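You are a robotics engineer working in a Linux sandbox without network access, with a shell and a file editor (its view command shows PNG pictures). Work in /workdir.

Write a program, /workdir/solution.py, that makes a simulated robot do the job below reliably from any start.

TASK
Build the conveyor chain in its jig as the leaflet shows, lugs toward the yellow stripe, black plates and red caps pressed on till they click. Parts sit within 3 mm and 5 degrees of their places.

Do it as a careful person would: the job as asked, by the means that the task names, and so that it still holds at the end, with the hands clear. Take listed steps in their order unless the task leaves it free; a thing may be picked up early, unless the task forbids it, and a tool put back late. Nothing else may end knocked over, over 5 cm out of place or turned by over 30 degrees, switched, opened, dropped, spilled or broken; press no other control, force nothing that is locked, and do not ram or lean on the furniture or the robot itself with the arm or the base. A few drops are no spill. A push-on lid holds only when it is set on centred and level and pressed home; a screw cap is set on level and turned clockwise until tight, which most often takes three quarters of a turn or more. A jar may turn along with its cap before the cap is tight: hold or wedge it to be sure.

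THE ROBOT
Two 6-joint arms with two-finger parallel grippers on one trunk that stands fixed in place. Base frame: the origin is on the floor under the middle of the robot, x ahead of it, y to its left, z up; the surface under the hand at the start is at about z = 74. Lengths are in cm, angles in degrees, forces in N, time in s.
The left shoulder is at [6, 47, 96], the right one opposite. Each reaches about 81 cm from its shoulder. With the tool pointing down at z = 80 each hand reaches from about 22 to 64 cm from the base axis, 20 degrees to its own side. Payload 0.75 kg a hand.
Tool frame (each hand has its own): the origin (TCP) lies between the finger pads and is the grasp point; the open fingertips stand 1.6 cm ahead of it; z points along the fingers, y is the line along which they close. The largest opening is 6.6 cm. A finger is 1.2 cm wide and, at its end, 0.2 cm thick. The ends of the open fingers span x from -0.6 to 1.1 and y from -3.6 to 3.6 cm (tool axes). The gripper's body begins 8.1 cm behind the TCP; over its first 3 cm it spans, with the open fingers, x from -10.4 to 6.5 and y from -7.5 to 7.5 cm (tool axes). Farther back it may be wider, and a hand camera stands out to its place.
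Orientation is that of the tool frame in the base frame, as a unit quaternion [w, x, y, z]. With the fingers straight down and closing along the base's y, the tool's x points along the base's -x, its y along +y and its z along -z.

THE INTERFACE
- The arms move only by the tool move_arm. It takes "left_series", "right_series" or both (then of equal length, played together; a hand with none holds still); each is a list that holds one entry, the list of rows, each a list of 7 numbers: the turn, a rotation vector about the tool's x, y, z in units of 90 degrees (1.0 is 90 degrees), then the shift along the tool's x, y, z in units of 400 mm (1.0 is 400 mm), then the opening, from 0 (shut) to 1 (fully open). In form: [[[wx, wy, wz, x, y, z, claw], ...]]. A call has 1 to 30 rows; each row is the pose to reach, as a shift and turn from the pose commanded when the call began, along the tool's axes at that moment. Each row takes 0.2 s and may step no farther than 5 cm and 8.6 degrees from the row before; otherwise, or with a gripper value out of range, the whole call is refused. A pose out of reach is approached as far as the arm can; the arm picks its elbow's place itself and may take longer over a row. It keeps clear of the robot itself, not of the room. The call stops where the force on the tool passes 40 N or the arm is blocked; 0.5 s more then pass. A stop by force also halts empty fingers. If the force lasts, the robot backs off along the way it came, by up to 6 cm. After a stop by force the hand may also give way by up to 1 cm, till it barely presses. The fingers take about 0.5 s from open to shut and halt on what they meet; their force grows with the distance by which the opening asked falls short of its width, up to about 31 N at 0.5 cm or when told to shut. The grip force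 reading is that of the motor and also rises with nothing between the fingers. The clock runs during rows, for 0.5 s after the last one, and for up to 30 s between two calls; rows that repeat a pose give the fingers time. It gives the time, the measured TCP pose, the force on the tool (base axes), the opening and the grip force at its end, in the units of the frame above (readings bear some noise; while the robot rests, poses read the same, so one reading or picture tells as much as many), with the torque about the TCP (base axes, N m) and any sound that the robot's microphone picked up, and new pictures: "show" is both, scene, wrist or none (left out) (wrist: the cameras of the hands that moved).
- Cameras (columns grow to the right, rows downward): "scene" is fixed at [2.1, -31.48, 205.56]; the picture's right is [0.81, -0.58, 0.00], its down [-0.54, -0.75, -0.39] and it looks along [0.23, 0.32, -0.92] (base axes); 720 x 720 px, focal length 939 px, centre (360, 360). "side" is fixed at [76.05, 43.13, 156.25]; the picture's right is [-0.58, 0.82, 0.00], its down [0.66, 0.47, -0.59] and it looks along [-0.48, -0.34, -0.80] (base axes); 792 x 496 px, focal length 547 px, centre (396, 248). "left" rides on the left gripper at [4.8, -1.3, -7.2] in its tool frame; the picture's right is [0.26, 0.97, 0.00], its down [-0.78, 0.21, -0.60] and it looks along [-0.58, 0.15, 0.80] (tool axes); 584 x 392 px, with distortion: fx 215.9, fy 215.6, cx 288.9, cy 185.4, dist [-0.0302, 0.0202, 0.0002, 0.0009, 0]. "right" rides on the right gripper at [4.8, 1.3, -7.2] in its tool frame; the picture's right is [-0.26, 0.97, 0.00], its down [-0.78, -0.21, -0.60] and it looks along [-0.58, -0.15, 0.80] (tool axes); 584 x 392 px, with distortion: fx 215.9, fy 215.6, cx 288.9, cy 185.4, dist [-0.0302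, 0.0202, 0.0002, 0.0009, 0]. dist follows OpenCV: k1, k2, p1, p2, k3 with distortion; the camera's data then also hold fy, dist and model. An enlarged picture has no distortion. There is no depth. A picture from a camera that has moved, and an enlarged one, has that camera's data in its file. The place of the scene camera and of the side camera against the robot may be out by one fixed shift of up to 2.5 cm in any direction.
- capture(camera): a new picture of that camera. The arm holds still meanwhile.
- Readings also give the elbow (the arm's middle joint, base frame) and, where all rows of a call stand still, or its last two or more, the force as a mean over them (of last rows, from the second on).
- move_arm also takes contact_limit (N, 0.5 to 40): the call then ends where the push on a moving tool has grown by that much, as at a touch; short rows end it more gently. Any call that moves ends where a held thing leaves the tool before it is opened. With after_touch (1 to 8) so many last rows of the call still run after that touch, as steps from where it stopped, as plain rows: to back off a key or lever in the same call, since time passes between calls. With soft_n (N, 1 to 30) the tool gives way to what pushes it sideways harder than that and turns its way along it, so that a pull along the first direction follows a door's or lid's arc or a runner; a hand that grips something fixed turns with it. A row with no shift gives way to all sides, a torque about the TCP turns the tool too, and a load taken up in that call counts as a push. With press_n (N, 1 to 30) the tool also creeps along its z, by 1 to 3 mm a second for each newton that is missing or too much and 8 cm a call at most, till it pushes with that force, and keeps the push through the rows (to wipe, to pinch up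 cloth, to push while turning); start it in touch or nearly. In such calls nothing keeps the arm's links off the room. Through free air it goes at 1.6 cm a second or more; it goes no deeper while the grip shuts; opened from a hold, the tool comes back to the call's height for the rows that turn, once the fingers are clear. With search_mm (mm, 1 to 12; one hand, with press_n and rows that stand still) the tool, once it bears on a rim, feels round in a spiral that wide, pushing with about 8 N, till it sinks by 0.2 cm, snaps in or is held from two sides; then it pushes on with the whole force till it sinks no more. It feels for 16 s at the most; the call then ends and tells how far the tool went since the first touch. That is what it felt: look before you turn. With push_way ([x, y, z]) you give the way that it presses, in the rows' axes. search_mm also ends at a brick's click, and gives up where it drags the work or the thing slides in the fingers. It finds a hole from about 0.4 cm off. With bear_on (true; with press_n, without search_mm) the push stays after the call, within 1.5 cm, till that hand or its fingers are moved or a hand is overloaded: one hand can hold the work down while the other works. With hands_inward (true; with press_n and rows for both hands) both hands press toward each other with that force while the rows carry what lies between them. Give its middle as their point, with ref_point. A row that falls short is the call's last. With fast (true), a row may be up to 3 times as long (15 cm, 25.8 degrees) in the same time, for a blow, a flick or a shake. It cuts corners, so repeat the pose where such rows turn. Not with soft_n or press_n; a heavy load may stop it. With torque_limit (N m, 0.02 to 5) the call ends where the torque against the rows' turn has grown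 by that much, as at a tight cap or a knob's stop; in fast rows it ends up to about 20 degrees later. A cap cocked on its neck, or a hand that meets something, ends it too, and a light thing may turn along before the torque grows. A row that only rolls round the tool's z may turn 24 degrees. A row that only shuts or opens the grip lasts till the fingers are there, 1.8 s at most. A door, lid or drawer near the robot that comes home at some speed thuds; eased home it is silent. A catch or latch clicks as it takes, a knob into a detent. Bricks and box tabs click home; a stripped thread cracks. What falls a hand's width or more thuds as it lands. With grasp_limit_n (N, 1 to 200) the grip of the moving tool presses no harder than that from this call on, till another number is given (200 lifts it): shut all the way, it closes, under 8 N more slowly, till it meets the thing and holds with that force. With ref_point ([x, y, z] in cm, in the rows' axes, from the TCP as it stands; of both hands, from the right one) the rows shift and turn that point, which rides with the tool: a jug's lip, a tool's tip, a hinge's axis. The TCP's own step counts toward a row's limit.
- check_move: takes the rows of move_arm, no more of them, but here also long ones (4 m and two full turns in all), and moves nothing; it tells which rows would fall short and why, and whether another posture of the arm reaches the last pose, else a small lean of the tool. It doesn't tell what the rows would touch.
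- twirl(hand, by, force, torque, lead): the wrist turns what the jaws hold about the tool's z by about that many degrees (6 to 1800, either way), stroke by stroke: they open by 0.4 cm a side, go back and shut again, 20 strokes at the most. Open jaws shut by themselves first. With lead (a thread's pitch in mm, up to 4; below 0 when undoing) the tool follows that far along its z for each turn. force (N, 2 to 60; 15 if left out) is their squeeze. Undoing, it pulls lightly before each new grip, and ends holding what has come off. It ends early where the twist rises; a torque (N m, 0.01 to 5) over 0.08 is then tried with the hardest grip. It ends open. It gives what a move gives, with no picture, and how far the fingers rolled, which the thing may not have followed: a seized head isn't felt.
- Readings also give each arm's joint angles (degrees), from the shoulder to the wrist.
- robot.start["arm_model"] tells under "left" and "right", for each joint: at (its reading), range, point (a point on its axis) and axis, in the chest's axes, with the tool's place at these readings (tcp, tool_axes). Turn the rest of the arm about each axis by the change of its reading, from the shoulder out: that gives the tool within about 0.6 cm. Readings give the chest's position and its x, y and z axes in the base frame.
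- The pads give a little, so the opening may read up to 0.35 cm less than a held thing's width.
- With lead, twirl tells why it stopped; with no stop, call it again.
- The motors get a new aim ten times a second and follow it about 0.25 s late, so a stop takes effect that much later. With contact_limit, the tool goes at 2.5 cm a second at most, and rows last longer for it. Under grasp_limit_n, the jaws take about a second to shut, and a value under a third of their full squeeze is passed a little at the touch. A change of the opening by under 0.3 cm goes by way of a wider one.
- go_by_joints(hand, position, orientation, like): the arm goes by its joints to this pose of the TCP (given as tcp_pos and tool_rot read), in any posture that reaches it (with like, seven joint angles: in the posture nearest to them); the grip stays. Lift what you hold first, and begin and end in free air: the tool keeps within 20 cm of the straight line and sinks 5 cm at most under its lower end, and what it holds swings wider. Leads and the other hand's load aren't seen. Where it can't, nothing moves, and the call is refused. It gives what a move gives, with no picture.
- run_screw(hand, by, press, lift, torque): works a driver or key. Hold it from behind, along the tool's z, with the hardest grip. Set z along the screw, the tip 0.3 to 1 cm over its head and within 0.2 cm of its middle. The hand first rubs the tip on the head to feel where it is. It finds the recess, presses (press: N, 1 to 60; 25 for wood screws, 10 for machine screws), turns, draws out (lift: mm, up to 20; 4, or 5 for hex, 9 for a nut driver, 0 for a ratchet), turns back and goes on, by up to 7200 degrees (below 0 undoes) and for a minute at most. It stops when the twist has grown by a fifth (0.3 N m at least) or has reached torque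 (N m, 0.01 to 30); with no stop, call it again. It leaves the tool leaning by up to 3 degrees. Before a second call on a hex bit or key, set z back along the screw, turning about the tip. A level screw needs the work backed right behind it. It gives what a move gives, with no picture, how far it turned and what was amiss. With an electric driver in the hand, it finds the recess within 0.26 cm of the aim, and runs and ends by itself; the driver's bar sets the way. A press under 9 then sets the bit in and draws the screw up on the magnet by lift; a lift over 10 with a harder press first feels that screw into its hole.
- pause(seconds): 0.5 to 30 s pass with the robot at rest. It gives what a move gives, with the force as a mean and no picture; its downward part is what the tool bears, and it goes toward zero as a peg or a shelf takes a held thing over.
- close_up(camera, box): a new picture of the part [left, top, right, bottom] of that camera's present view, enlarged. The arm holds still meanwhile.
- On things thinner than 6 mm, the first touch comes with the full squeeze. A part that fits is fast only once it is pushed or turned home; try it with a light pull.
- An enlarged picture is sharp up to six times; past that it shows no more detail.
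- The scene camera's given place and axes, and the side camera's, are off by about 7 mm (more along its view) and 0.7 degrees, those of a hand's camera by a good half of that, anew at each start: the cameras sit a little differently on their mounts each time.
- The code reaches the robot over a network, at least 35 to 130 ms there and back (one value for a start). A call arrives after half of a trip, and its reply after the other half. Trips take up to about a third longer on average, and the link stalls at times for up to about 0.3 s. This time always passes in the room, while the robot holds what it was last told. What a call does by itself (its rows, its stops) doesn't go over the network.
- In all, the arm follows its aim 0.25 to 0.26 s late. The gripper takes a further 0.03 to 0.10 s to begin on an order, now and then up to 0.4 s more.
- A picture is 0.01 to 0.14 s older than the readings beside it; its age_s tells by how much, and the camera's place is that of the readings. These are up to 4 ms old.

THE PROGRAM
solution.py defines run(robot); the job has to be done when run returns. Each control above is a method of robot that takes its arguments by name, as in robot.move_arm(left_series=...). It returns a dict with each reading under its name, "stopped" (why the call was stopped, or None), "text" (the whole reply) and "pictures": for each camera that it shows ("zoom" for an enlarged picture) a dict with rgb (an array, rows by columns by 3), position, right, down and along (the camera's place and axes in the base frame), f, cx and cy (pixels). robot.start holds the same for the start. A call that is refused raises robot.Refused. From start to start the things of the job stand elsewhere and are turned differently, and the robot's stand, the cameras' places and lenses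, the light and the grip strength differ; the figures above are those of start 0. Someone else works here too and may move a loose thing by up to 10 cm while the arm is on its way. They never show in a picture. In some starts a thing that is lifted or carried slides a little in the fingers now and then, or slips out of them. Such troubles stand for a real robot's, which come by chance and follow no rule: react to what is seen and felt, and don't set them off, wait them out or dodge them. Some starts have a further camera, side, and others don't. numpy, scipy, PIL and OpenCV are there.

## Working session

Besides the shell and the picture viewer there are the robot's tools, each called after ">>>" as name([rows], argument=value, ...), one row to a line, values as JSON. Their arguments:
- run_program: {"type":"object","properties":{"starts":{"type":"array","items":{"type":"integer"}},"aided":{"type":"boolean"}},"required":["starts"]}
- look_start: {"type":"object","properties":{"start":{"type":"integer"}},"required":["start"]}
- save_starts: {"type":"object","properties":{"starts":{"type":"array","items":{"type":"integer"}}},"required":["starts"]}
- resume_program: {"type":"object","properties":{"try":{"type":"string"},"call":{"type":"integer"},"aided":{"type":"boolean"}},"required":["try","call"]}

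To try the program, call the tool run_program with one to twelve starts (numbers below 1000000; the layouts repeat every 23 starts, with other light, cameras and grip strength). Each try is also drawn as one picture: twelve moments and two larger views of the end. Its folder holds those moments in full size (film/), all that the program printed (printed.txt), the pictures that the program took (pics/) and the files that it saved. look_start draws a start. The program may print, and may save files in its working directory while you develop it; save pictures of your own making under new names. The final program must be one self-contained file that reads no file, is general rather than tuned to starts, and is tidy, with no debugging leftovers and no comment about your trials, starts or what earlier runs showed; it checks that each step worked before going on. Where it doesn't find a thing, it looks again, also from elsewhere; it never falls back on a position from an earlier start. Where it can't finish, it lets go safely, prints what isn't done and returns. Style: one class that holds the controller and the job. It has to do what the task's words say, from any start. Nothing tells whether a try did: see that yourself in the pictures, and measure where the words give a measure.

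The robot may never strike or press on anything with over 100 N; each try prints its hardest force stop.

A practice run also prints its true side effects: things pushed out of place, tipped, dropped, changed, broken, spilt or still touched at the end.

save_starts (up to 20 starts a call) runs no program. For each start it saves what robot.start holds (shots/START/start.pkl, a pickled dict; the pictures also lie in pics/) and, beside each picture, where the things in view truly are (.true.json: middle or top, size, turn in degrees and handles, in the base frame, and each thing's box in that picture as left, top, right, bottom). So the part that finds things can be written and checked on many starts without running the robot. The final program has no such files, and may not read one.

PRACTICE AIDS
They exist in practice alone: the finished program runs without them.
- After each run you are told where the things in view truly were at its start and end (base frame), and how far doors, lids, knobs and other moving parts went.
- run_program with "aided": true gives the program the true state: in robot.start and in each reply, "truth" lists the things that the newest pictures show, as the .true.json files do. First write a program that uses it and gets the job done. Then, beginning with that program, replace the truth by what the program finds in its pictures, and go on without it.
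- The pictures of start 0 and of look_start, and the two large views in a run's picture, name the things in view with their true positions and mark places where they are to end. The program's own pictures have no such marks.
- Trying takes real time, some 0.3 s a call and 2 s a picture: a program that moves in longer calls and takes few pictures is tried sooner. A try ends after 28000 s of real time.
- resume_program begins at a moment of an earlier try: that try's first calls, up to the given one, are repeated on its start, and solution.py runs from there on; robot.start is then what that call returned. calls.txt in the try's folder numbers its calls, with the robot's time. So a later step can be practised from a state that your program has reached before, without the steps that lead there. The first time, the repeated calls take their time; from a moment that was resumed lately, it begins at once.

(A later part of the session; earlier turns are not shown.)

>>> run_program(starts=[300,302,305,307,308,309,314,317,318,319,320,321], aided=true)

```text
start 300: the program ran to its end; ended at 1514 s after 930 calls; force stops 0; side effects: none; picture: runs/042_start300/film.png
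truly, at the start (base frame, cm): pin link middle [54.2, 48.1, 76.1], turned 52.0 degrees; lug plate middle [56.7, -36.7, 75.0], turned -166.0 degrees; pin link middle [53.7, -7.2, 76.1], turned -32.0 degrees; lug plate middle [38.7, -13.7, 75.0], turned 146.0 degrees; bush link middle [44.4, 47.1, 75.2], turned -72.0 degrees; bush link middle [35.9, 25.3, 75.2], turned -114.0 degrees; bush link middle [36.4, 40.8, 75.2], turned -76.0 degrees; white chain roller middle [58.4, 0.6, 74.8], turned 180.0 degrees; white chain roller middle [45.6, 26.4, 74.8], turned -147.0 degrees; white chain roller middle [28.1, 15.2, 74.8], turned 102.0 degrees; white chain roller middle [37.7, -1.6, 74.8], turned 29.0 degrees; white chain roller middle [56.9, 18.4, 74.8], turned 141.0 degrees; white chain roller middle [56.3, 12.2, 74.8], turned -169.0 degrees; red pin cap middle [51.9, -15.6, 74.6], turned 143.0 degrees; red pin cap middle [47.4, -33.6, 74.6], turned -42.0 degrees; red pin cap middle [35.0, 11.2, 74.6], turned 5.0 degrees
truly, at the end (base frame, cm): pin link middle [47.2, 9.7, 77.7], turned 90.0 degrees; lug plate middle [47.7, -0.4, 79.4], turned -90.0 degrees; pin link middle [47.2, -0.4, 77.7], turned -90.0 degrees; lug plate middle [47.7, 9.7, 79.4], turned -90.0 degrees; bush link middle [47.2, 14.8, 77.2], turned 90.0 degrees; bush link middle [47.2, -5.5, 77.2], turned 90.0 degrees; bush link middle [47.2, 4.7, 77.2], turned 90.0 degrees; white chain roller middle [47.2, -8.0, 77.2], turned -176.0 degrees; white chain roller middle [47.2, 17.3, 77.2], turned 125.0 degrees; white chain roller middle [47.2, 12.3, 77.2], turned -108.0 degrees; white chain roller middle [47.2, -3.0, 77.2], turned 39.0 degrees; white chain roller middle [47.2, 7.2, 77.2], turned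 113.0 degrees; white chain roller middle [47.2, 2.1, 77.2], turned -178.0 degrees; red pin cap middle [47.2, 7.2, 79.5], turned 116.0 degrees; red pin cap middle [47.2, -3.0, 79.5], turned -90.0 degrees; red pin cap middle [47.2, 12.3, 79.5], turned 35.0 degrees
Recovering: the black plate was lost from sight.
built 20 calls 930 sim 1514 real 2371 cpu 262

start 302: the program ran to its end; ended at 1220 s after 824 calls; force stops 0; side effects: none; picture: runs/042_start302/film.png
truly, at the start (base frame, cm): pin link middle [56.7, 9.9, 76.1], turned -137.0 degrees; lug plate middle [72.3, -22.3, 75.0], turned -66.0 degrees; pin link middle [31.2, -21.0, 76.1], turned 85.0 degrees; lug plate middle [55.6, -26.5, 76.4], turned -86.0 degrees; bush link middle [36.3, 45.7, 75.2], turned -103.0 degrees; bush link middle [38.6, 32.8, 75.2], turned -81.0 degrees; bush link middle [30.6, 30.6, 75.2], turned -56.0 degrees; white chain roller middle [35.1, 10.5, 74.8], turned 49.0 degrees; white chain roller middle [39.8, -0.5, 74.8], turned 117.0 degrees; white chain roller middle [32.0, -1.3, 74.8], turned -8.0 degrees; white chain roller middle [57.6, 20.2, 74.8], turned 44.0 degrees; white chain roller middle [39.8, -19.3, 74.8], turned 74.0 degrees; white chain roller middle [29.2, 8.8, 74.8], turned 174.0 degrees; red pin cap middle [37.8, -30.7, 74.6], turned -89.0 degrees; red pin cap middle [31.8, -5.7, 74.6], turned 72.0 degrees; red pin cap middle [43.8, -39.7, 74.6], turned 108.0 degrees
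truly, at the end (base frame, cm): pin link middle [47.2, 9.7, 77.7], turned -90.0 degrees; lug plate middle [47.7, -0.4, 79.4], turned -90.0 degrees; pin link middle [47.2, -0.4, 77.7], turned -90.0 degrees; lug plate middle [47.7, 9.7, 79.4], turned -90.0 degrees; bush link middle [47.2, 14.8, 77.2], turned 89.0 degrees; bush link middle [47.2, 4.7, 77.2], turned 90.0 degrees; bush link middle [47.2, -5.5, 77.2], turned 90.0 degrees; white chain roller middle [47.2, 17.3, 77.2], turned 79.0 degrees; white chain roller middle [47.3, -2.9, 77.2], turned 95.0 degrees; white chain roller middle [47.2, 2.2, 77.2], turned -16.0 degrees; white chain roller middle [47.2, 7.2, 77.2], turned 8.0 degrees; white chain roller middle [47.2, -8.0, 77.2], turned -30.0 degrees; white chain roller middle [47.2, 12.3, 77.2], turned 35.0 degrees; red pin cap middle [47.2, 2.1, 79.5], turned 66.0 degrees; red pin cap middle [47.2, 12.3, 79.5], turned 88.0 degrees; red pin cap middle [47.2, -2.9, 79.5], turned -21.0 degrees
Recovering: stopped in row 8 (left hand): the held thing left the tool; the commanded pose is now the measured one.
Recovering: the roller was lost from sight.
built 20 calls 824 sim 1220 real 2089 cpu 238

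start 305: the program ran to its end; ended at 1196 s after 776 calls; force stops 0; side effects: none; picture: runs/042_start305/film.png
truly, at the start (base frame, cm): pin link middle [67.1, 45.0, 76.1], turned -152.0 degrees; lug plate middle [46.9, -20.2, 76.4], turned -75.0 degrees; pin link middle [30.4, 25.0, 76.1], turned -41.0 degrees; lug plate middle [60.0, -15.6, 75.3], turned -152.0 degrees; bush link middle [40.5, 52.7, 75.2], turned -126.0 degrees; bush link middle [39.6, 28.0, 75.2], turned -110.0 degrees; bush link middle [31.2, 39.6, 75.2], turned -107.0 degrees; white chain roller middle [33.8, -9.8, 74.8], turned -158.0 degrees; white chain roller middle [53.5, -29.5, 74.8], turned 52.0 degrees; white chain roller middle [60.3, -8.3, 74.8], turned 118.0 degrees; white chain roller middle [40.8, -6.8, 74.8], turned 76.0 degrees; white chain roller middle [59.3, 2.3, 74.8], turned 160.0 degrees; white chain roller middle [34.3, 12.3, 74.8], turned -66.0 degrees; red pin cap middle [28.1, -13.1, 74.6], turned -108.0 degrees; red pin cap middle [30.5, -25.7, 74.6], turned 60.0 degrees; red pin cap middle [53.4, -9.4, 74.6], turned -30.0 degrees
truly, at the end (base frame, cm): pin link middle [47.2, 4.6, 77.7], turned -90.0 degrees; lug plate middle [47.7, 14.7, 79.4], turned -90.0 degrees; pin link middle [47.2, 14.8, 77.7], turned -90.0 degrees; lug plate middle [47.7, 4.6, 79.4], turned -90.0 degrees; bush link middle [47.2, 19.8, 77.2], turned -90.0 degrees; bush link middle [47.2, -0.5, 77.2], turned 90.0 degrees; bush link middle [47.2, 9.7, 77.2], turned 90.0 degrees; white chain roller middle [47.2, 17.3, 77.2], turned 169.0 degrees; white chain roller middle [47.2, 2.0, 77.2], turned 139.0 degrees; white chain roller middle [47.1, 7.1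, 77.2], turned 126.0 degrees; white chain roller middle [47.2, 12.2, 77.2], turned 122.0 degrees; white chain roller middle [47.2, -3.1, 77.2], turned 171.0 degrees; white chain roller middle [47.2, 22.4, 77.2], turned 35.0 degrees; red pin cap middle [47.2, 12.2, 79.5], turned 1.0 degrees; red pin cap middle [47.2, 2.0, 79.5], turned -92.0 degrees; red pin cap middle [47.2, 7.1, 79.5], turned 17.0 degrees
Recovering: the roller was lost from sight.
built 20 calls 776 sim 1196 real 2118 cpu 251

start 307: the program ran to its end; ended at 1932 s after 1075 calls; force stops 0; side effects: none; picture: runs/042_start307/film.png
truly, at the start (base frame, cm): pin link middle [48.5, 53.6, 76.1], turned 47.0 degrees; lug plate middle [34.6, -20.5, 75.4], turned 66.0 degrees; pin link middle [52.4, 4.2, 76.1], turned 137.0 degrees; lug plate middle [44.8, -17.3, 76.4], turned -74.0 degrees; bush link middle [31.1, 49.4, 75.2], turned -97.0 degrees; bush link middle [23.8, 26.6, 75.2], turned -104.0 degrees; bush link middle [32.9, 36.7, 75.2], turned -91.0 degrees; white chain roller middle [33.2, 16.5, 74.8], turned -144.0 degrees; white chain roller middle [32.1, 9.3, 74.8], turned -55.0 degrees; white chain roller middle [33.9, 0.3, 74.8], turned -122.0 degrees; white chain roller middle [28.0, -11.8, 74.8], turned -66.0 degrees; white chain roller middle [61.4, -16.6, 74.8], turned -97.0 degrees; white chain roller middle [51.0, -7.9, 74.8], turned 83.0 degrees; red pin cap middle [53.8, -29.9, 74.6], turned 9.0 degrees; red pin cap middle [54.0, -18.3, 74.6], turned 141.0 degrees; red pin cap middle [26.6, 18.3, 74.6], turned -161.0 degrees
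truly, at the end (base frame, cm): pin link middle [42.2, 14.8, 77.7], turned -90.0 degrees; lug plate middle [42.7, 14.8, 79.4], turned -90.0 degrees; pin link middle [42.2, 4.6, 77.7], turned 90.0 degrees; lug plate middle [33.6, 35.7, 74.3], turned 179.0 degrees; bush link middle [42.2, 19.8, 77.2], turned -90.0 degrees; bush link middle [42.2, -0.5, 77.2], turned 90.0 degrees; bush link middle [42.2, 9.7, 77.2], turned 90.0 degrees; white chain roller middle [42.2, 22.4, 77.2], turned -132.0 degrees; white chain roller middle [42.2, 17.3, 77.2], turned 55.0 degrees; white chain roller middle [42.2, 12.2, 77.2], turned -111.0 degrees; white chain roller middle [42.2, 7.2, 77.2], turned 6.0 degrees; white chain roller middle [42.2, -3.0, 77.2], turned -154.0 degrees; white chain roller middle [42.1, 2.0, 77.2], turned 95.0 degrees; red pin cap middle [53.8, -29.9, 74.6], turned 9.0 degrees; red pin cap middle [54.0, -18.3, 74.6], turned 141.0 degrees; red pin cap middle [26.6, 18.3, 74.6], turned -161.0 degrees
Recovering: stopped in row 9 (left hand): the held thing left the tool; the commanded pose is now the measured one.
Recovering: the fingers missed the lug plate.
Recovering: the fingers missed the lug plate.
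Recovering: the fingers missed the lug plate.
Recovering: the fingers missed the lug plate.
Recovering: the fingers missed the lug plate.
Recovering: the fingers missed the lug plate.
Recovering: the fingers missed the lug plate.
Recovering: the fingers missed the lug plate.
Recovering: the fingers missed the lug plate.
Recovering: the fingers missed the lug plate.
Recovering: the fingers missed the lug plate.
Recovering: the fingers missed the lug plate.
Recovering: the fingers missed the lug plate.
Recovering: the fingers missed the lug plate.
Recovering: the fingers missed the lug plate.
Not done. Still to be fitted: 1 x lug plate, 4 x cap
built 15 calls 1075 sim 1932 real 2637 cpu 538

start 308: the program ran to its end; ended at 1188 s after 767 calls; force stops 0; side effects: none; picture: runs/042_start308/film.png
truly, at the start (base frame, cm): pin link middle [21.0, 23.7, 76.1], turned 110.0 degrees; lug plate middle [37.2, -19.3, 76.4], turned -90.0 degrees; pin link middle [48.0, 27.8, 76.1], turned -128.0 degrees; lug plate middle [47.5, -2.8, 75.0], turned -14.0 degrees; bush link middle [27.7, 45.9, 75.2], turned -131.0 degrees; bush link middle [27.5, 24.2, 75.2], turned -71.0 degrees; bush link middle [20.5, 38.0, 75.2], turned -72.0 degrees; white chain roller middle [26.3, 3.7, 74.8], turned -109.0 degrees; white chain roller middle [46.2, 6.4, 74.8], turned 8.0 degrees; white chain roller middle [26.6, -33.4, 74.8], turned 9.0 degrees; white chain roller middle [48.8, 16.5, 74.8], turned 18.0 degrees; white chain roller middle [27.2, 10.9, 74.8], turned -121.0 degrees; white chain roller middle [36.1, -32.3, 74.8], turned 179.0 degrees; red pin cap middle [21.9, -19.8, 74.6], turned 177.0 degrees; red pin cap middle [44.7, -10.9, 74.6],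 turned -132.0 degrees; red pin cap middle [42.3, -28.8, 74.6], turned 1.0 degrees
truly, at the end (base frame, cm): pin link middle [37.2, 4.6, 77.7], turned -90.0 degrees; lug plate middle [37.7, 4.6, 79.4], turned -90.0 degrees; pin link middle [37.2, 14.7, 77.7], turned -90.0 degrees; lug plate middle [37.7, 14.7, 79.4], turned -90.0 degrees; bush link middle [37.2, 19.8, 77.2], turned -90.0 degrees; bush link middle [37.2, 9.6, 77.2], turned 90.0 degrees; bush link middle [37.2, -0.5, 77.2], turned 90.0 degrees; white chain roller middle [37.2, 17.3, 77.2], turned 121.0 degrees; white chain roller middle [37.2, 7.1, 77.2], turned 18.0 degrees; white chain roller middle [37.1, -3.1, 77.2], turned -120.0 degrees; white chain roller middle [37.2, 12.2, 77.2], turned 91.0 degrees; white chain roller middle [37.2, 22.4, 77.2], turned -151.0 degrees; white chain roller middle [37.2, 2.0, 77.2], turned 15.0 degrees; red pin cap middle [37.2, 2.0, 79.5], turned 72.0 degrees; red pin cap middle [37.2, 12.2, 79.5], turned 178.0 degrees; red pin cap middle [37.2, 7.1, 79.5], turned 137.0 degrees
Recovering: the roller was lost from sight.
Recovering: stopped in row 11 (left hand): the held thing left the tool; the commanded pose is now the measured one.
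built 20 calls 767 sim 1188 real 2094 cpu 287

start 309: the program ran to its end; ended at 1140 s after 785 calls; force stops 0; side effects: none; picture: runs/042_start309/film.png
truly, at the start (base frame, cm): pin link middle [58.3, 30.5, 76.1], turned 169.0 degrees; lug plate middle [39.8, -17.4, 76.4], turned -89.0 degrees; pin link middle [42.0, 1.9, 76.1], turned 87.0 degrees; lug plate middle [52.6, -17.3, 75.4], turned 179.0 degrees; bush link middle [36.8, 52.1, 75.2], turned -83.0 degrees; bush link middle [37.4, 32.7, 75.2], turned -99.0 degrees; bush link middle [30.3, 35.2, 75.2], turned -104.0 degrees; white chain roller middle [31.3, 7.0, 74.8], turned 157.0 degrees; white chain roller middle [40.6, -30.0, 74.8], turned -48.0 degrees; white chain roller middle [39.3, 15.6, 74.8], turned -98.0 degrees; white chain roller middle [39.3, 24.1, 74.8], turned -6.0 degrees; white chain roller middle [60.5, 23.2, 74.8], turned -74.0 degrees; white chain roller middle [56.2, 7.0, 74.8], turned 115.0 degrees; red pin cap middle [30.0, 16.6, 74.6], turned -48.0 degrees; red pin cap middle [40.1, 19.9, 74.6], turned 100.0 degrees; red pin cap middle [41.3, 10.2, 74.6], turned -178.0 degrees
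truly, at the end (base frame, cm): pin link middle [47.2, 19.7, 77.7], turned 90.0 degrees; lug plate middle [47.7, 19.7, 79.4], turned -90.0 degrees; pin link middle [47.2, 9.6, 77.7], turned 90.0 degrees; lug plate middle [47.7, 9.6, 79.4], turned -90.0 degrees; bush link middle [47.2, 24.8, 77.2], turned -91.0 degrees; bush link middle [47.2, 14.7, 77.2], turned 90.0 degrees; bush link middle [47.2, 4.5, 77.2], turned 91.0 degrees; white chain roller middle [47.2, 17.2, 77.2], turned 168.0 degrees; white chain roller middle [47.2, 1.9, 77.2], turned 84.0 degrees; white chain roller middle [47.1, 22.3, 77.2], turned -87.0 degrees; white chain roller middle [47.2, 27.3, 77.2], turned 125.0 degrees; white chain roller middle [47.2, 12.2, 77.2], turned -82.0 degrees; white chain roller middle [47.1, 7.1, 77.2], turned 126.0 degrees; red pin cap middle [47.2, 17.2, 79.5], turned -155.0 degrees; red pin cap middle [47.2, 22.3, 79.5], turned -29.0 degrees; red pin cap middle [47.2, 12.1, 79.5], turned -166.0 degrees
built 20 calls 785 sim 1140 real 1907 cpu 187

start 314: the program ran to its end; ended at 1401 s after 879 calls; force stops 0; side effects: none; picture: runs/042_start314/film.png
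truly, at the start (base frame, cm): pin link middle [62.8, 44.2, 76.1], turned 95.0 degrees; lug plate middle [44.6, -21.7, 75.2], turned -107.0 degrees; pin link middle [60.6, 4.1, 76.1], turned -73.0 degrees; lug plate middle [49.1, -36.1, 75.2], turned 56.0 degrees; bush link middle [40.7, 45.2, 75.2], turned -105.0 degrees; bush link middle [36.5, 35.8, 75.2], turned -112.0 degrees; bush link middle [30.3, 31.0, 75.2], turned -76.0 degrees; white chain roller middle [32.8, 6.2, 74.8], turned 3.0 degrees; white chain roller middle [30.2, 10.9, 74.8], turned 87.0 degrees; white chain roller middle [33.3, -33.3, 74.8], turned -54.0 degrees; white chain roller middle [54.6, 16.6, 74.8], turned 50.0 degrees; white chain roller middle [38.0, 8.5, 74.8], turned 152.0 degrees; white chain roller middle [34.7, 18.8, 74.8], turned -81.0 degrees; red pin cap middle [40.1, 2.2, 74.6], turned 95.0 degrees; red pin cap middle [60.7, -7.4, 74.6], turned 57.0 degrees; red pin cap middle [33.1, -8.2, 74.6], turned 123.0 degrees
truly, at the end (base frame, cm): pin link middle [47.2, 9.8, 77.7], turned 90.0 degrees; lug plate middle [47.7, 9.8, 79.4], turned -90.0 degrees; pin link middle [47.2, -0.4, 77.7], turned 90.0 degrees; lug plate middle [47.7, -0.4, 79.4], turned -90.0 degrees; bush link middle [47.2, 14.8, 77.2], turned 90.0 degrees; bush link middle [47.2, 4.7, 77.2], turned 90.0 degrees; bush link middle [47.2, -5.5, 77.2], turned 90.0 degrees; white chain roller middle [47.2, -2.9, 77.2], turned -1.0 degrees; white chain roller middle [47.2, 12.3, 77.2], turned -38.0 degrees; white chain roller middle [47.2, -8.0, 77.2], turned 161.0 degrees; white chain roller middle [47.2, 7.2, 77.2], turned -17.0 degrees; white chain roller middle [47.2, 2.2, 77.2], turned 88.0 degrees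; white chain roller middle [47.2, 17.4, 77.2], turned 94.0 degrees; red pin cap middle [47.2, 12.3, 79.5], turned 123.0 degrees; red pin cap middle [47.2, -3.0, 79.5], turned 36.0 degrees; red pin cap middle [47.2, 7.2, 79.5], turned 137.0 degrees
built 20 calls 879 sim 1400 real 2148 cpu 220

start 317: the program ran to its end; ended at 1209 s after 794 calls; force stops 0; side effects: none; picture: runs/042_start317/film.png
truly, at the start (base frame, cm): pin link middle [53.7, 16.8, 76.1], turned -67.0 degrees; lug plate middle [59.7, -21.2, 75.0], turned 82.0 degrees; pin link middle [54.5, 7.0, 76.1], turned 107.0 degrees; lug plate middle [36.3, -16.0, 75.2], turned -94.0 degrees; bush link middle [27.5, 50.1, 75.2], turned -115.0 degrees; bush link middle [25.7, 28.7, 75.2], turned -106.0 degrees; bush link middle [24.8, 39.9, 75.2], turned -59.0 degrees; white chain roller middle [28.5, 17.2, 74.8], turned 37.0 degrees; white chain roller middle [38.1, -29.1, 74.8], turned 134.0 degrees; white chain roller middle [28.0, -15.8, 74.8], turned 5.0 degrees; white chain roller middle [52.7, 26.3, 74.8], turned 92.0 degrees; white chain roller middle [35.1, 22.0, 74.8], turned -13.0 degrees; white chain roller middle [34.6, 11.8, 74.8], turned -83.0 degrees; red pin cap middle [24.4, 6.3, 74.6], turned 83.0 degrees; red pin cap middle [52.8, -8.9, 74.6], turned -63.0 degrees; red pin cap middle [48.4, -8.1, 74.6], turned -48.0 degrees
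truly, at the end (base frame, cm): pin link middle [42.2, 14.7, 77.7], turned -90.0 degrees; lug plate middle [42.7, 14.7, 79.4], turned -90.0 degrees; pin link middle [42.2, 4.6, 77.7], turned 90.0 degrees; lug plate middle [42.7, 4.6, 79.4], turned -90.0 degrees; bush link middle [42.2, 19.8, 77.2], turned -91.0 degrees; bush link middle [42.2, 9.6, 77.2], turned 90.0 degrees; bush link middle [42.2, -0.5, 77.2], turned 90.0 degrees; white chain roller middle [42.1, 12.2, 77.2], turned -94.0 degrees; white chain roller middle [42.2, -3.1, 77.2], turned 23.0 degrees; white chain roller middle [42.2, 2.0, 77.2], turned -109.0 degrees; white chain roller middle [42.2, 22.4, 77.2], turned -61.0 degrees; white chain roller middle [42.2, 17.3, 77.2], turned 135.0 degrees; white chain roller middle [42.1, 7.1, 77.2], turned -70.0 degrees; red pin cap middle [42.2, 17.3, 79.5], turned 126.0 degrees; red pin cap middle [42.2, 2.0, 79.5], turned -96.0 degrees; red pin cap middle [42.2, 7.1, 79.5], turned -100.0 degrees
Recovering: the bush link was lost from sight.
built 20 calls 794 sim 1209 real 2069 cpu 220

start 318: the program ran to its end; ended at 1353 s after 872 calls; force stops 0; side effects: none; picture: runs/042_start318/film.png
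truly, at the start (base frame, cm): pin link middle [29.7, 25.8, 76.1], turned -126.0 degrees; lug plate middle [54.3, -24.2, 76.4], turned -89.0 degrees; pin link middle [33.8, -1.7, 76.1], turned 120.0 degrees; lug plate middle [61.8, -24.1, 76.4], turned -92.0 degrees; bush link middle [37.0, 41.7, 75.2], turned -94.0 degrees; bush link middle [37.0, 24.0, 75.2], turned -97.0 degrees; bush link middle [28.2, 35.3, 75.2], turned -86.0 degrees; white chain roller middle [42.3, -19.2, 74.8], turned 88.0 degrees; white chain roller middle [57.4, 10.8, 74.8], turned 105.0 degrees; white chain roller middle [27.0, -9.1, 74.8], turned -58.0 degrees; white chain roller middle [55.6, -6.4, 74.8], turned 67.0 degrees; white chain roller middle [34.7, 11.4, 74.8], turned 171.0 degrees; white chain roller middle [39.1, -31.1, 74.8], turned 46.0 degrees; red pin cap middle [29.0, 8.1, 74.6], turned -153.0 degrees; red pin cap middle [28.1, 1.4, 74.6], turned 86.0 degrees; red pin cap middle [35.8, -22.0, 74.6], turned 82.0 degrees
truly, at the end (base frame, cm): pin link middle [47.2, 9.7, 77.7], turned 90.0 degrees; lug plate middle [47.7, 9.7, 79.4], turned -90.0 degrees; pin link middle [47.2, -0.4, 77.7], turned 90.0 degrees; lug plate middle [47.7, -0.4, 79.4], turned -90.0 degrees; bush link middle [47.2, 14.8, 77.2], turned 90.0 degrees; bush link middle [47.2, -5.5, 77.2], turned 91.0 degrees; bush link middle [47.2, 4.6, 77.2], turned 90.0 degrees; white chain roller middle [47.2, 2.1, 77.2], turned 177.0 degrees; white chain roller middle [47.2, 12.3, 77.2], turned 54.0 degrees; white chain roller middle [47.2, 7.2, 77.2], turned -30.0 degrees; white chain roller middle [47.2, -8.1, 77.2], turned 36.0 degrees; white chain roller middle [47.3, 17.4, 77.2], turned 81.0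 degrees; white chain roller middle [47.2, -3.0, 77.2], turned -44.0 degrees; red pin cap middle [47.2, 12.3, 79.5], turned 75.0 degrees; red pin cap middle [47.2, 7.2, 79.5], turned 178.0 degrees; red pin cap middle [47.2, 2.1, 79.5], turned 168.0 degrees
Recovering: the roller was not made out in the fingers.
Recovering: the cap was lost from sight.
built 20 calls 872 sim 1353 real 2161 cpu 246

start 319: the program ran to its end; ended at 1329 s after 845 calls; force stops 0; side effects: none; picture: runs/042_start319/film.png
truly, at the start (base frame, cm): pin link middle [33.8, 9.1, 76.1], turned -128.0 degrees; lug plate middle [55.8, -10.1, 75.0], turned 43.0 degrees; pin link middle [56.1, 23.8, 76.1], turned 169.0 degrees; lug plate middle [53.7, -23.4, 75.4], turned 158.0 degrees; bush link middle [31.2, 45.2, 75.2], turned -58.0 degrees; bush link middle [36.5, 24.8, 75.2], turned -124.0 degrees; bush link middle [39.7, 34.3, 75.2], turned -71.0 degrees; white chain roller middle [42.4, -37.7, 74.8], turned -142.0 degrees; white chain roller middle [55.9, 0.5, 74.8], turned -16.0 degrees; white chain roller middle [35.2, -29.3, 74.8], turned -105.0 degrees; white chain roller middle [57.3, 12.7, 74.8], turned -47.0 degrees; white chain roller middle [34.5, 1.7, 74.8], turned -119.0 degrees; white chain roller middle [40.4, 8.9, 74.8], turned 76.0 degrees; red pin cap middle [30.9, -14.5, 74.6], turned -1.0 degrees; red pin cap middle [61.9, -27.2, 74.6], turned 107.0 degrees; red pin cap middle [39.7, -4.0, 74.6], turned -22.0 degrees
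truly, at the end (base frame, cm): pin link middle [47.2, 9.7, 77.7], turned 90.0 degrees; lug plate middle [47.7, -0.4, 79.4], turned -90.0 degrees; pin link middle [47.2, -0.4, 77.7], turned 90.0 degrees; lug plate middle [47.7, 9.7, 79.4], turned -90.0 degrees; bush link middle [47.2, 14.8, 77.2], turned 89.0 degrees; bush link middle [47.2, -5.5, 77.2], turned -90.0 degrees; bush link middle [47.2, 4.6, 77.2], turned 90.0 degrees; white chain roller middle [47.2, -3.0, 77.2], turned 29.0 degrees; white chain roller middle [47.2, -8.0, 77.2], turned -12.0 degrees; white chain roller middle [47.1, 2.1, 77.2], turned 6.0 degrees; white chain roller middle [47.1, 7.2, 77.2], turned -56.0 degrees; white chain roller middle [47.2, 12.3, 77.2], turned -107.0 degrees; white chain roller middle [47.2, 17.4, 77.2], turned 169.0 degrees; red pin cap middle [47.2, 7.2, 79.5], turned 70.0 degrees; red pin cap middle [47.2, -3.0, 79.5], turned 138.0 degrees; red pin cap middle [47.2, 12.3, 79.5], turned 31.0 degrees
Recovering: the pin link was lost from sight.
Recovering: the roller was not made out in the fingers.
built 20 calls 845 sim 1329 real 2198 cpu 296

start 320: the program ran to its end; ended at 1263 s after 869 calls; force stops 0; side effects: none; picture: runs/042_start320/film.png
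truly, at the start (base frame, cm): pin link middle [49.2, -4.8, 76.1], turned -165.0 degrees; lug plate middle [39.3, -18.0, 76.4], turned -91.0 degrees; pin link middle [24.1, 14.2, 76.1], turned -74.0 degrees; lug plate middle [52.2, -18.0, 75.3], turned -123.0 degrees; bush link middle [28.5, 50.4, 75.2], turned -80.0 degrees; bush link middle [31.6, 33.5, 75.2], turned -106.0 degrees; bush link middle [25.1, 39.1, 75.2], turned -91.0 degrees; white chain roller middle [24.1, 25.0, 74.8], turned -130.0 degrees; white chain roller middle [31.3, -27.3, 74.8], turned 160.0 degrees; white chain roller middle [30.4, -5.2, 74.8], turned -54.0 degrees; white chain roller middle [50.6, 15.7, 74.8], turned 176.0 degrees; white chain roller middle [28.6, -17.7, 74.8], turned -93.0 degrees; white chain roller middle [49.0, -32.8, 74.8], turned -140.0 degrees; red pin cap middle [45.0, -26.2, 74.6], turned -134.0 degrees; red pin cap middle [22.9, 2.2, 74.6], turned -43.0 degrees; red pin cap middle [31.9, -22.2, 74.6], turned -89.0 degrees
truly, at the end (base frame, cm): pin link middle [42.2, 4.6, 77.7], turned 90.0 degrees; lug plate middle [42.7, 14.7, 79.4], turned -90.0 degrees; pin link middle [42.2, 14.7, 77.7], turned 90.0 degrees; lug plate middle [42.7, 4.6, 79.4], turned -90.0 degrees; bush link middle [42.2, 19.8, 77.2], turned -90.0 degrees; bush link middle [42.2, 9.6, 77.2], turned 90.0 degrees; bush link middle [42.2, -0.5, 77.2], turned 90.0 degrees; white chain roller middle [42.2, 22.3, 77.2], turned 145.0 degrees; white chain roller middle [42.2, 2.0, 77.2], turned -51.0 degrees; white chain roller middle [42.2, 12.2, 77.2], turned -45.0 degrees; white chain roller middle [42.2, 17.3, 77.2], turned -113.0 degrees; white chain roller middle [42.1, 7.1,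 77.2], turned 180.0 degrees; white chain roller middle [42.2, -3.0, 77.2], turned -172.0 degrees; red pin cap middle [42.2, 2.0, 79.5], turned -25.0 degrees; red pin cap middle [42.2, 12.2, 79.5], turned 117.0 degrees; red pin cap middle [42.2, 7.1, 79.5], turned -1.0 degrees
built 20 calls 869 sim 1263 real 2070 cpu 199

start 321: the program ran to its end; ended at 1291 s after 834 calls; force stops 0; side effects: none; picture: runs/042_start321/film.png
truly, at the start (base frame, cm): pin link middle [45.1, 45.4, 76.1], turned -132.0 degrees; lug plate middle [38.7, -26.7, 75.0], turned -75.0 degrees; pin link middle [34.5, -8.9, 76.1], turned -172.0 degrees; lug plate middle [54.7, -24.4, 76.4], turned -93.0 degrees; bush link middle [35.4, 45.7, 75.2], turned -86.0 degrees; bush link middle [36.5, 24.2, 75.2], turned -66.0 degrees; bush link middle [29.3, 33.8, 75.2], turned -75.0 degrees; white chain roller middle [58.6, 7.1, 74.8], turned 79.0 degrees; white chain roller middle [53.8, -10.7, 74.8], turned -141.0 degrees; white chain roller middle [55.7, -1.2, 74.8], turned -67.0 degrees; white chain roller middle [32.1, -27.4, 74.8], turned 80.0 degrees; white chain roller middle [35.5, 12.9, 74.8], turned 17.0 degrees; white chain roller middle [50.3, -33.6, 74.8], turned 12.0 degrees; red pin cap middle [62.7, -19.5, 74.6], turned 109.0 degrees; red pin cap middle [30.6, 13.5, 74.6], turned -45.0 degrees; red pin cap middle [56.3, -15.4, 74.6], turned -115.0 degrees
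truly, at the end (base frame, cm): pin link middle [47.2, 9.7, 77.7], turned 90.0 degrees; lug plate middle [47.7, 9.7, 79.4], turned -90.0 degrees; pin link middle [47.2, -0.4, 77.7], turned -90.0 degrees; lug plate middle [47.7, -0.4, 79.4], turned -90.0 degrees; bush link middle [47.2, 14.8, 77.2], turned 90.0 degrees; bush link middle [47.2, -5.5, 77.2], turned 90.0 degrees; bush link middle [47.2, 4.6, 77.2], turned 90.0 degrees; white chain roller middle [47.2, 12.3, 77.2], turned 108.0 degrees; white chain roller middle [47.2, 7.1, 77.2], turned -93.0 degrees; white chain roller middle [47.2, -8.1, 77.2], turned -38.0 degrees; white chain roller middle [47.1, 2.1, 77.2], turned -70.0 degrees; white chain roller middle [47.2, 17.3, 77.2], turned -116.0 degrees; white chain roller middle [47.1, -3.0, 77.2], turned 141.0 degrees; red pin cap middle [47.2, 2.1, 79.5], turned 136.0 degrees; red pin cap middle [47.2, 12.3, 79.5], turned 91.0 degrees; red pin cap middle [47.2, 7.2, 79.5], turned -143.0 degrees
Recovering: stopped in row 8 (left hand): the held thing left the tool; the commanded pose is now the measured one.
built 20 calls 834 sim 1291 real 2116 cpu 298
```

```bash
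cd /workdir; cp keep/final040.py solution.py; W=420 ./sq 042
```

```text
start300: [2363242] | P1 r109>(12) l131 ok | R5 l510>(10) r529 ok | K4 l649>(14) r666 !671:K was lost from sight! r673 {681 found (40.84 3.76 73.92 y81.5 t1.0)} r681 ok 
start302: [2363242] | B2 l181 !193:stopped in row 8 (left hand): held! {203 found (41.42 27.63 73.98 y-53.5 t0.8)} ok l206 ok | R1 l319 !325:R was lost from sight! l327 {335 found (32.78 15.81 74.08 y157.3 t0.2)} l335 ok | L3 r653>(23) r672 ok 
start305: [2363242] | R2 l310 seat0.43 | R5 l411>(12) !417:R was lost from sight! l419>(13) {427 found (55.97 -4.32 73.95 y75.2 t0.2)} r427 ok 
start307: [2363242] | R4 r413 seat0.47 | L1 r583>(6) l602 !619:stopped in row 9 (left hand): held! {633 found (32.02 -0.97 74.78 y155.7 t151.6)} r633>(6) l652 ok | L3 l682>(10) l723 l726(7) l780 l782(7) l785 !800:fingers missed L! l802(8) l807 !819:fingers missed L! l821(10) l826(7) !838:fingers missed L! l840(13) l845(10) !858:fingers missed L! l860(16) l865(12) !877:fingers missed L! l879(18) l884(15) !897:fingers 
start308: [2363242] | R0 l244 !248:R was lost from sight! l250 {259 found (51.12 8.47 73.88 y59.2 t0.3)} l259 ok | K0 l457 !471:stopped in row 11 (left hand): hel! {481 found (45.12 36.49 74.79 y-85.9 t9.5)} l481 ok {760 tamp [0.02 0.01 0.21]} {766 tamped 0.23 True}
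start309: [2363242] | R4 l398 seat0.48 | K4 l535(14) ok 
start314: [1363342] | P3 l131>(14) r151 ok | K4 l614>(18) l626 ok 
start317: [2363242] | P3 l139 e2 ok | B4 l237 !242:B was lost from sight! l244 {252 found (31.96 43.62 74.06 y-92.5 t0.4)} l252 ok | K4 l555(10) ok 
start318: [2363242] | R1 l327 !342:R was not made out in fingers! l351 ok | K4 l596>(12) r614 ok | C4 r835 !840:C was lost from sight! r842 ok
start319: [2363242] | P1 l98 !102:P was lost from sight! l104 {112 found (62.92 28.54 74.00 y-11.5 t0.5)} l112 ok | P3 l145>(12) l162 ok | R3 r398 !411:R was not made out in fingers! r420 ok | R4 r456 seat0.51 
start320: [2363242] | R4 r437 seat0.49 | K4 l573 l575 ok | C2 l741 {750 found (20.59 0.81 73.98 y-130.0 t0.2)} l750 ok {790 tamp [0.01 0.02 0.2 ]} {798 tamped 0.22 True} 
start321: [2363242] | P3 r131 {141 found (38.27 -15.29 73.94 y2.1 t0.3)} r141 ok | K4 l546(7) !558:stopped in row 8 (left hand): held! {568 found (52.74 23.23 73.99 y-1.7 t0.4)} l568>(8) r587 ok 
```

```bash
cd /workdir; cmp solution.py keep/final040.py && echo same; wc -l solution.py src/*; grep -E "PLAN|TROUBLE|NOTE" runs/042_start307/log.txt | cut -c1-200 | head -60
```

```text
same
  1749 solution.py
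    25 src/00_head.py
    67 src/10_geom.py
   122 src/20_shape.py
   140 src/30_parts.py
   186 src/40_fit.py
    90 src/45_search.py
   128 src/50_arm.py
   118 src/55_kinds.py
   256 src/60_class.py
   161 src/65_scan.py
    78 src/70_plan.py
   258 src/75_handle.py
   133 src/80_job.py
  3511 total
[114] PLAN pin link [1, 2] left cost 0.4 (46.59 50.55 74.00 y-131.9 t0.0) tool (46.59 50.55 76.40 y-41.9 t0.0) w 5.86 7.460000000000001 True (41.18 12.08 75.60 y-88.3 t0.0)
[141] PLAN pin link [3, 4] right cost 5.0 (51.48 1.80 74.00 y-40.8 t0.0) tool (50.90 1.13 76.42 y49.2 t32.0) w 5.86 7.460000000000001 True (41.48 1.92 75.60 y-88.3 t0.0)
[168] PLAN bush link [0, 1] left cost 0.7 (29.23 45.90 74.00 y84.8 t0.0) tool (29.64 48.42 76.25 y-5.2 t8.0) w 1.48 3.08 True (41.04 17.16 76.00 y-88.3 t0.0)
[199] PLAN bush link [2, 3] left cost 0.6 (31.29 33.93 74.00 y-89.1 t0.0) tool (31.50 31.39 76.25 y0.9 t8.0) w 1.48 3.08 True (41.33 7.00 76.00 y-88.3 t0.0)
[233] PLAN bush link [4, 5] left cost 1.0 (22.36 23.55 74.00 y77.2 t0.0) tool (21.97 21.03 76.25 y-12.8 t8.0) w 1.48 3.08 True (41.63 -3.16 76.00 y-88.3 t0.0)
[272] PLAN roller [0] left cost 0.4 (32.15 13.74 74.00 y0.0 t0.0) tool (32.15 13.74 75.90 y-60.0 t0.0) w 2.86 4.46 True (40.96 19.69 76.40 y-88.3 t0.0)
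[301] PLAN roller [1] left cost 0.4 (31.14 6.19 74.00 y-0.0 t0.0) tool (31.14 6.19 75.90 y80.0 t0.0) w 2.86 4.46 True (41.11 14.62 76.40 y-88.3 t0.0)
[342] PLAN roller [2] left cost 0.7 (33.19 -2.76 74.00 y-0.0 t0.0) tool (33.10 -2.60 75.95 y-60.0 t8.0) w 2.86 4.46 True (41.26 9.54 76.40 y-88.3 t0.0)
[379] PLAN roller [3] left cost 1.8 (27.63 -15.05 74.00 y-0.0 t0.0) tool (27.56 -14.66 75.98 y-80.0 t16.0) w 2.86 4.46 True (41.41 4.46 76.40 y-88.3 t0.0)
[413] PLAN roller [4] right cost 1.6 (50.53 -10.27 74.00 y0.0 t0.0) tool (50.16 -10.40 75.98 y-160.0 t16.0) w 2.86 4.46 True (41.56 -0.62 76.40 y-88.3 t0.0)
[447] PLAN roller [5] right cost 2.3 (61.21 -18.58 74.00 y0.0 t0.0) tool (60.91 -19.11 75.97 y-120.0 t24.0) w 2.86 4.46 True (41.71 -5.69 76.40 y-88.3 t0.0)
[483] PLAN black plate [0, 1] left cost 0.7 (40.30 39.24 75.32 y62.9 t4.0) tool (40.29 39.39 76.47 y62.3 t9.1) w 2.39 3.99 True (41.04 17.16 78.00 y-88.3 t0.0)
[517] PLAN black plate [2, 3] left cost 3.0 (50.93 26.71 74.00 y22.8 t0.0) tool (50.75 26.63 75.65 y-157.2 t8.0) w 2.39 3.09 True (41.33 7.00 78.00 y-88.3 t0.0)
[552] PLAN black plate [4, 5] left cost 5.5 (53.50 32.18 73.72 y14.1 t6.3) tool (53.82 32.10 75.35 y-165.2 t12.4) w 2.39 3.09 True (41.63 -3.16 78.00 y-88.3 t0.0)
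[583] PLAN lug plate [1, 2] right cost 6.3 (44.18 -20.02 75.24 y-72.2 t0.0) tool (46.10 -19.40 77.44 y107.8 t0.0) w 0.33 1.9300000000000002 False (29.33 -2.00 74.00 y120.0 t0.0)
[602] PLAN lug plate [1, 2] left cost 0.6 (29.33 -2.00 74.00 y120.0 t0.0) tool (27.59 -3.01 76.20 y-60.0 t0.0) w 0.33 1.9300000000000002 True (41.18 12.08 78.40 y-88.3 t0.0)
[619] TROUBLE stopped in row 9 (left hand): the held thing left the tool; the commanded pose is now the measured one
[633] NOTE found (32.02 -0.97 74.78 y155.7 t151.6)
[633] PLAN lug plate [1, 2] right cost 6.3 (35.02 -23.41 74.00 y67.3 t0.0) tool (33.16 -22.63 76.20 y67.3 t0.0) w 0.33 1.9300000000000002 False (29.33 -5.00 74.00 y60.0 t0.0)
[652] PLAN lug plate [1, 2] left cost 0.6 (29.33 -5.00 74.00 y60.0 t0.0) tool (27.59 -3.99 76.20 y60.0 t0.0) w 0.33 1.9300000000000002 True (41.18 12.08 78.40 y-88.3 t0.0)
[682] PLAN lug plate [3, 4] left cost 9.5 (32.02 -0.97 74.78 y155.7 t151.6) tool (33.14 1.51 76.06 y-114.3 t21.6) w 2.76 4.359999999999999 False False
[723] PLAN lug plate [3, 4] left cost 1.6 (32.18 31.77 73.86 y-179.9 t17.6) tool (32.15 30.44 76.62 y-4.3 t17.3) w 0.33 1.9300000000000002 True (41.48 1.92 78.40 y-88.3 t0.0)
[726] PLAN lug plate [3, 4] left cost 6.6 (32.10 31.76 74.22 y0.9 t21.6) tool (31.95 34.43 75.54 y-179.1 t21.6) w 0.33 1.03 True (41.48 1.92 78.40 y-88.3 t0.0)
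[780] PLAN lug plate [3, 4] left cost 1.2 (31.96 31.97 74.66 y1.1 t10.5) tool (31.96 33.55 77.19 y1.1 t10.5) w 0.33 1.9300000000000002 True (41.48 1.92 78.40 y-88.3 t0.0)
[782] PLAN lug plate [3, 4] left cost 6.6 (32.12 32.08 74.31 y-179.4 t24.7) tool (32.27 29.31 75.53 y3.9 t25.2) w 0.33 1.03 True (41.48 1.92 78.40 y-88.3 t0.0)
[785] PLAN lug plate [3, 4] left cost 2.1 (32.07 32.06 74.63 y1.3 t24.0) tool (31.92 32.98 77.51 y178.1 t24.9) w 0.33 1.9300000000000002 True (41.48 1.92 78.40 y-88.3 t0.0)
[800] TROUBLE the fingers missed the lug plate
[802] PLAN lug plate [3, 4] left cost 7.6 (32.05 32.19 74.51 y-179.3 t27.0) tool (32.27 29.37 75.61 y-175.6 t28.2) w 0.33 1.03 True (41.48 1.92 78.40 y-88.3 t0.0)
[807] PLAN lug plate [3, 4] left cost 4.7 (32.04 32.13 74.54 y0.6 t25.6) tool (31.85 32.97 77.45 y177.1 t26.8) w 0.33 1.9300000000000002 True (41.48 1.92 78.40 y-88.3 t0.0)
[819] TROUBLE the fingers missed the lug plate
[821] PLAN lug plate [3, 4] left cost 10.3 (32.05 32.20 74.51 y-179.3 t27.0) tool (32.27 29.38 75.60 y-175.6 t28.3) w 0.33 1.03 True (41.48 1.92 78.40 y-88.3 t0.0)
[826] PLAN lug plate [3, 4] left cost 7.3 (32.05 32.15 74.53 y0.6 t25.7) tool (31.86 32.99 77.43 y177.1 t26.9) w 0.33 1.9300000000000002 True (41.48 1.92 78.40 y-88.3 t0.0)
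[838] TROUBLE the fingers missed the lug plate
[840] PLAN lug plate [3, 4] left cost 12.7 (32.06 32.18 74.52 y-179.3 t27.0) tool (32.28 29.37 75.61 y-175.6 t28.2) w 0.33 1.03 True (41.48 1.92 78.40 y-88.3 t0.0)
[845] PLAN lug plate [3, 4] left cost 9.7 (32.02 32.13 74.52 y0.6 t25.0) tool (31.84 33.00 77.42 y177.2 t26.2) w 0.33 1.9300000000000002 True (41.48 1.92 78.40 y-88.3 t0.0)
[858] TROUBLE the fingers missed the lug plate
[860] PLAN lug plate [3, 4] left cost 15.7 (32.04 32.17 74.51 y-179.3 t26.9) tool (32.26 29.36 75.60 y-175.6 t28.1) w 0.33 1.03 True (41.48 1.92 78.40 y-88.3 t0.0)
[865] PLAN lug plate [3, 4] left cost 12.3 (32.05 32.13 74.55 y0.6 t25.7) tool (31.86 32.97 77.45 y177.1 t26.9) w 0.33 1.9300000000000002 True (41.48 1.92 78.40 y-88.3 t0.0)
[877] TROUBLE the fingers missed the lug plate
[879] PLAN lug plate [3, 4] left cost 18.2 (32.05 32.18 74.51 y-179.3 t26.8) tool (32.27 29.37 75.61 y-175.6 t28.1) w 0.33 1.03 True (41.48 1.92 78.40 y-88.3 t0.0)
[884] PLAN lug plate [3, 4] left cost 14.8 (32.04 32.13 74.54 y0.6 t25.5) tool (31.85 32.98 77.45 y177.1 t26.6) w 0.33 1.9300000000000002 True (41.48 1.92 78.40 y-88.3 t0.0)
[897] TROUBLE the fingers missed the lug plate
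[899] PLAN lug plate [3, 4] left cost 21.1 (32.05 32.18 74.50 y-179.3 t26.8) tool (32.27 29.37 75.60 y-175.6 t28.1) w 0.33 1.03 True (41.48 1.92 78.40 y-88.3 t0.0)
[904] PLAN lug plate [3, 4] left cost 17.3 (32.04 32.13 74.53 y0.6 t25.3) tool (31.85 32.98 77.43 y177.1 t26.5) w 0.33 1.9300000000000002 True (41.48 1.92 78.40 y-88.3 t0.0)
[916] TROUBLE the fingers missed the lug plate
[918] PLAN lug plate [3, 4] left cost 23.4 (32.06 32.18 74.53 y-179.3 t27.0) tool (32.28 29.37 75.62 y-175.6 t28.2) w 0.33 1.03 True (41.48 1.92 78.40 y-88.3 t0.0)
[923] PLAN lug plate [3, 4] left cost 19.9 (32.05 32.11 74.52 y0.6 t25.4) tool (31.87 32.96 77.42 y177.1 t26.6) w 0.33 1.9300000000000002 True (41.48 1.92 78.40 y-88.3 t0.0)
[935] TROUBLE the fingers missed the lug plate
[937] PLAN lug plate [3, 4] left cost 26.2 (32.07 32.18 74.52 y-179.3 t27.1) tool (32.29 29.36 75.61 y-175.6 t28.3) w 0.33 1.03 True (41.48 1.92 78.40 y-88.3 t0.0)
[942] PLAN lug plate [3, 4] left cost 22.4 (32.05 32.13 74.55 y0.6 t25.6) tool (31.86 32.97 77.45 y177.1 t26.8) w 0.33 1.9300000000000002 True (41.48 1.92 78.40 y-88.3 t0.0)
[954] TROUBLE the fingers missed the lug plate
[956] PLAN lug plate [3, 4] left cost 29.2 (32.05 32.19 74.51 y-179.3 t27.0) tool (32.27 29.37 75.60 y-175.6 t28.2) w 0.33 1.03 True (41.48 1.92 78.40 y-88.3 t0.0)
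[961] PLAN lug plate [3, 4] left cost 24.9 (32.04 32.14 74.54 y0.6 t25.5) tool (31.85 32.99 77.44 y177.1 t26.7) w 0.33 1.9300000000000002 True (41.48 1.92 78.40 y-88.3 t0.0)
[973] TROUBLE the fingers missed the lug plate
[975] PLAN lug plate [3, 4] left cost 31.8 (32.05 32.19 74.50 y-179.3 t26.9) tool (32.27 29.37 75.60 y-175.6 t28.1) w 0.33 1.03 True (41.48 1.92 78.40 y-88.3 t0.0)
[980] PLAN lug plate [3, 4] left cost 27.4 (32.04 32.14 74.54 y0.6 t25.5) tool (31.85 32.98 77.44 y177.1 t26.6) w 0.33 1.9300000000000002 True (41.48 1.92 78.40 y-88.3 t0.0)
[992] TROUBLE the fingers missed the lug plate
[994] PLAN lug plate [3, 4] left cost 33.7 (32.04 32.17 74.54 y-179.3 t26.9) tool (32.27 29.35 75.63 y-175.6 t28.2) w 0.33 1.03 True (41.48 1.92 78.40 y-88.3 t0.0)
[999] PLAN lug plate [3, 4] left cost 29.9 (32.05 32.16 74.52 y0.6 t25.6) tool (31.86 33.00 77.43 y177.1 t26.8) w 0.33 1.9300000000000002 True (41.48 1.92 78.40 y-88.3 t0.0)
[1011] TROUBLE the fingers missed the lug plate
```

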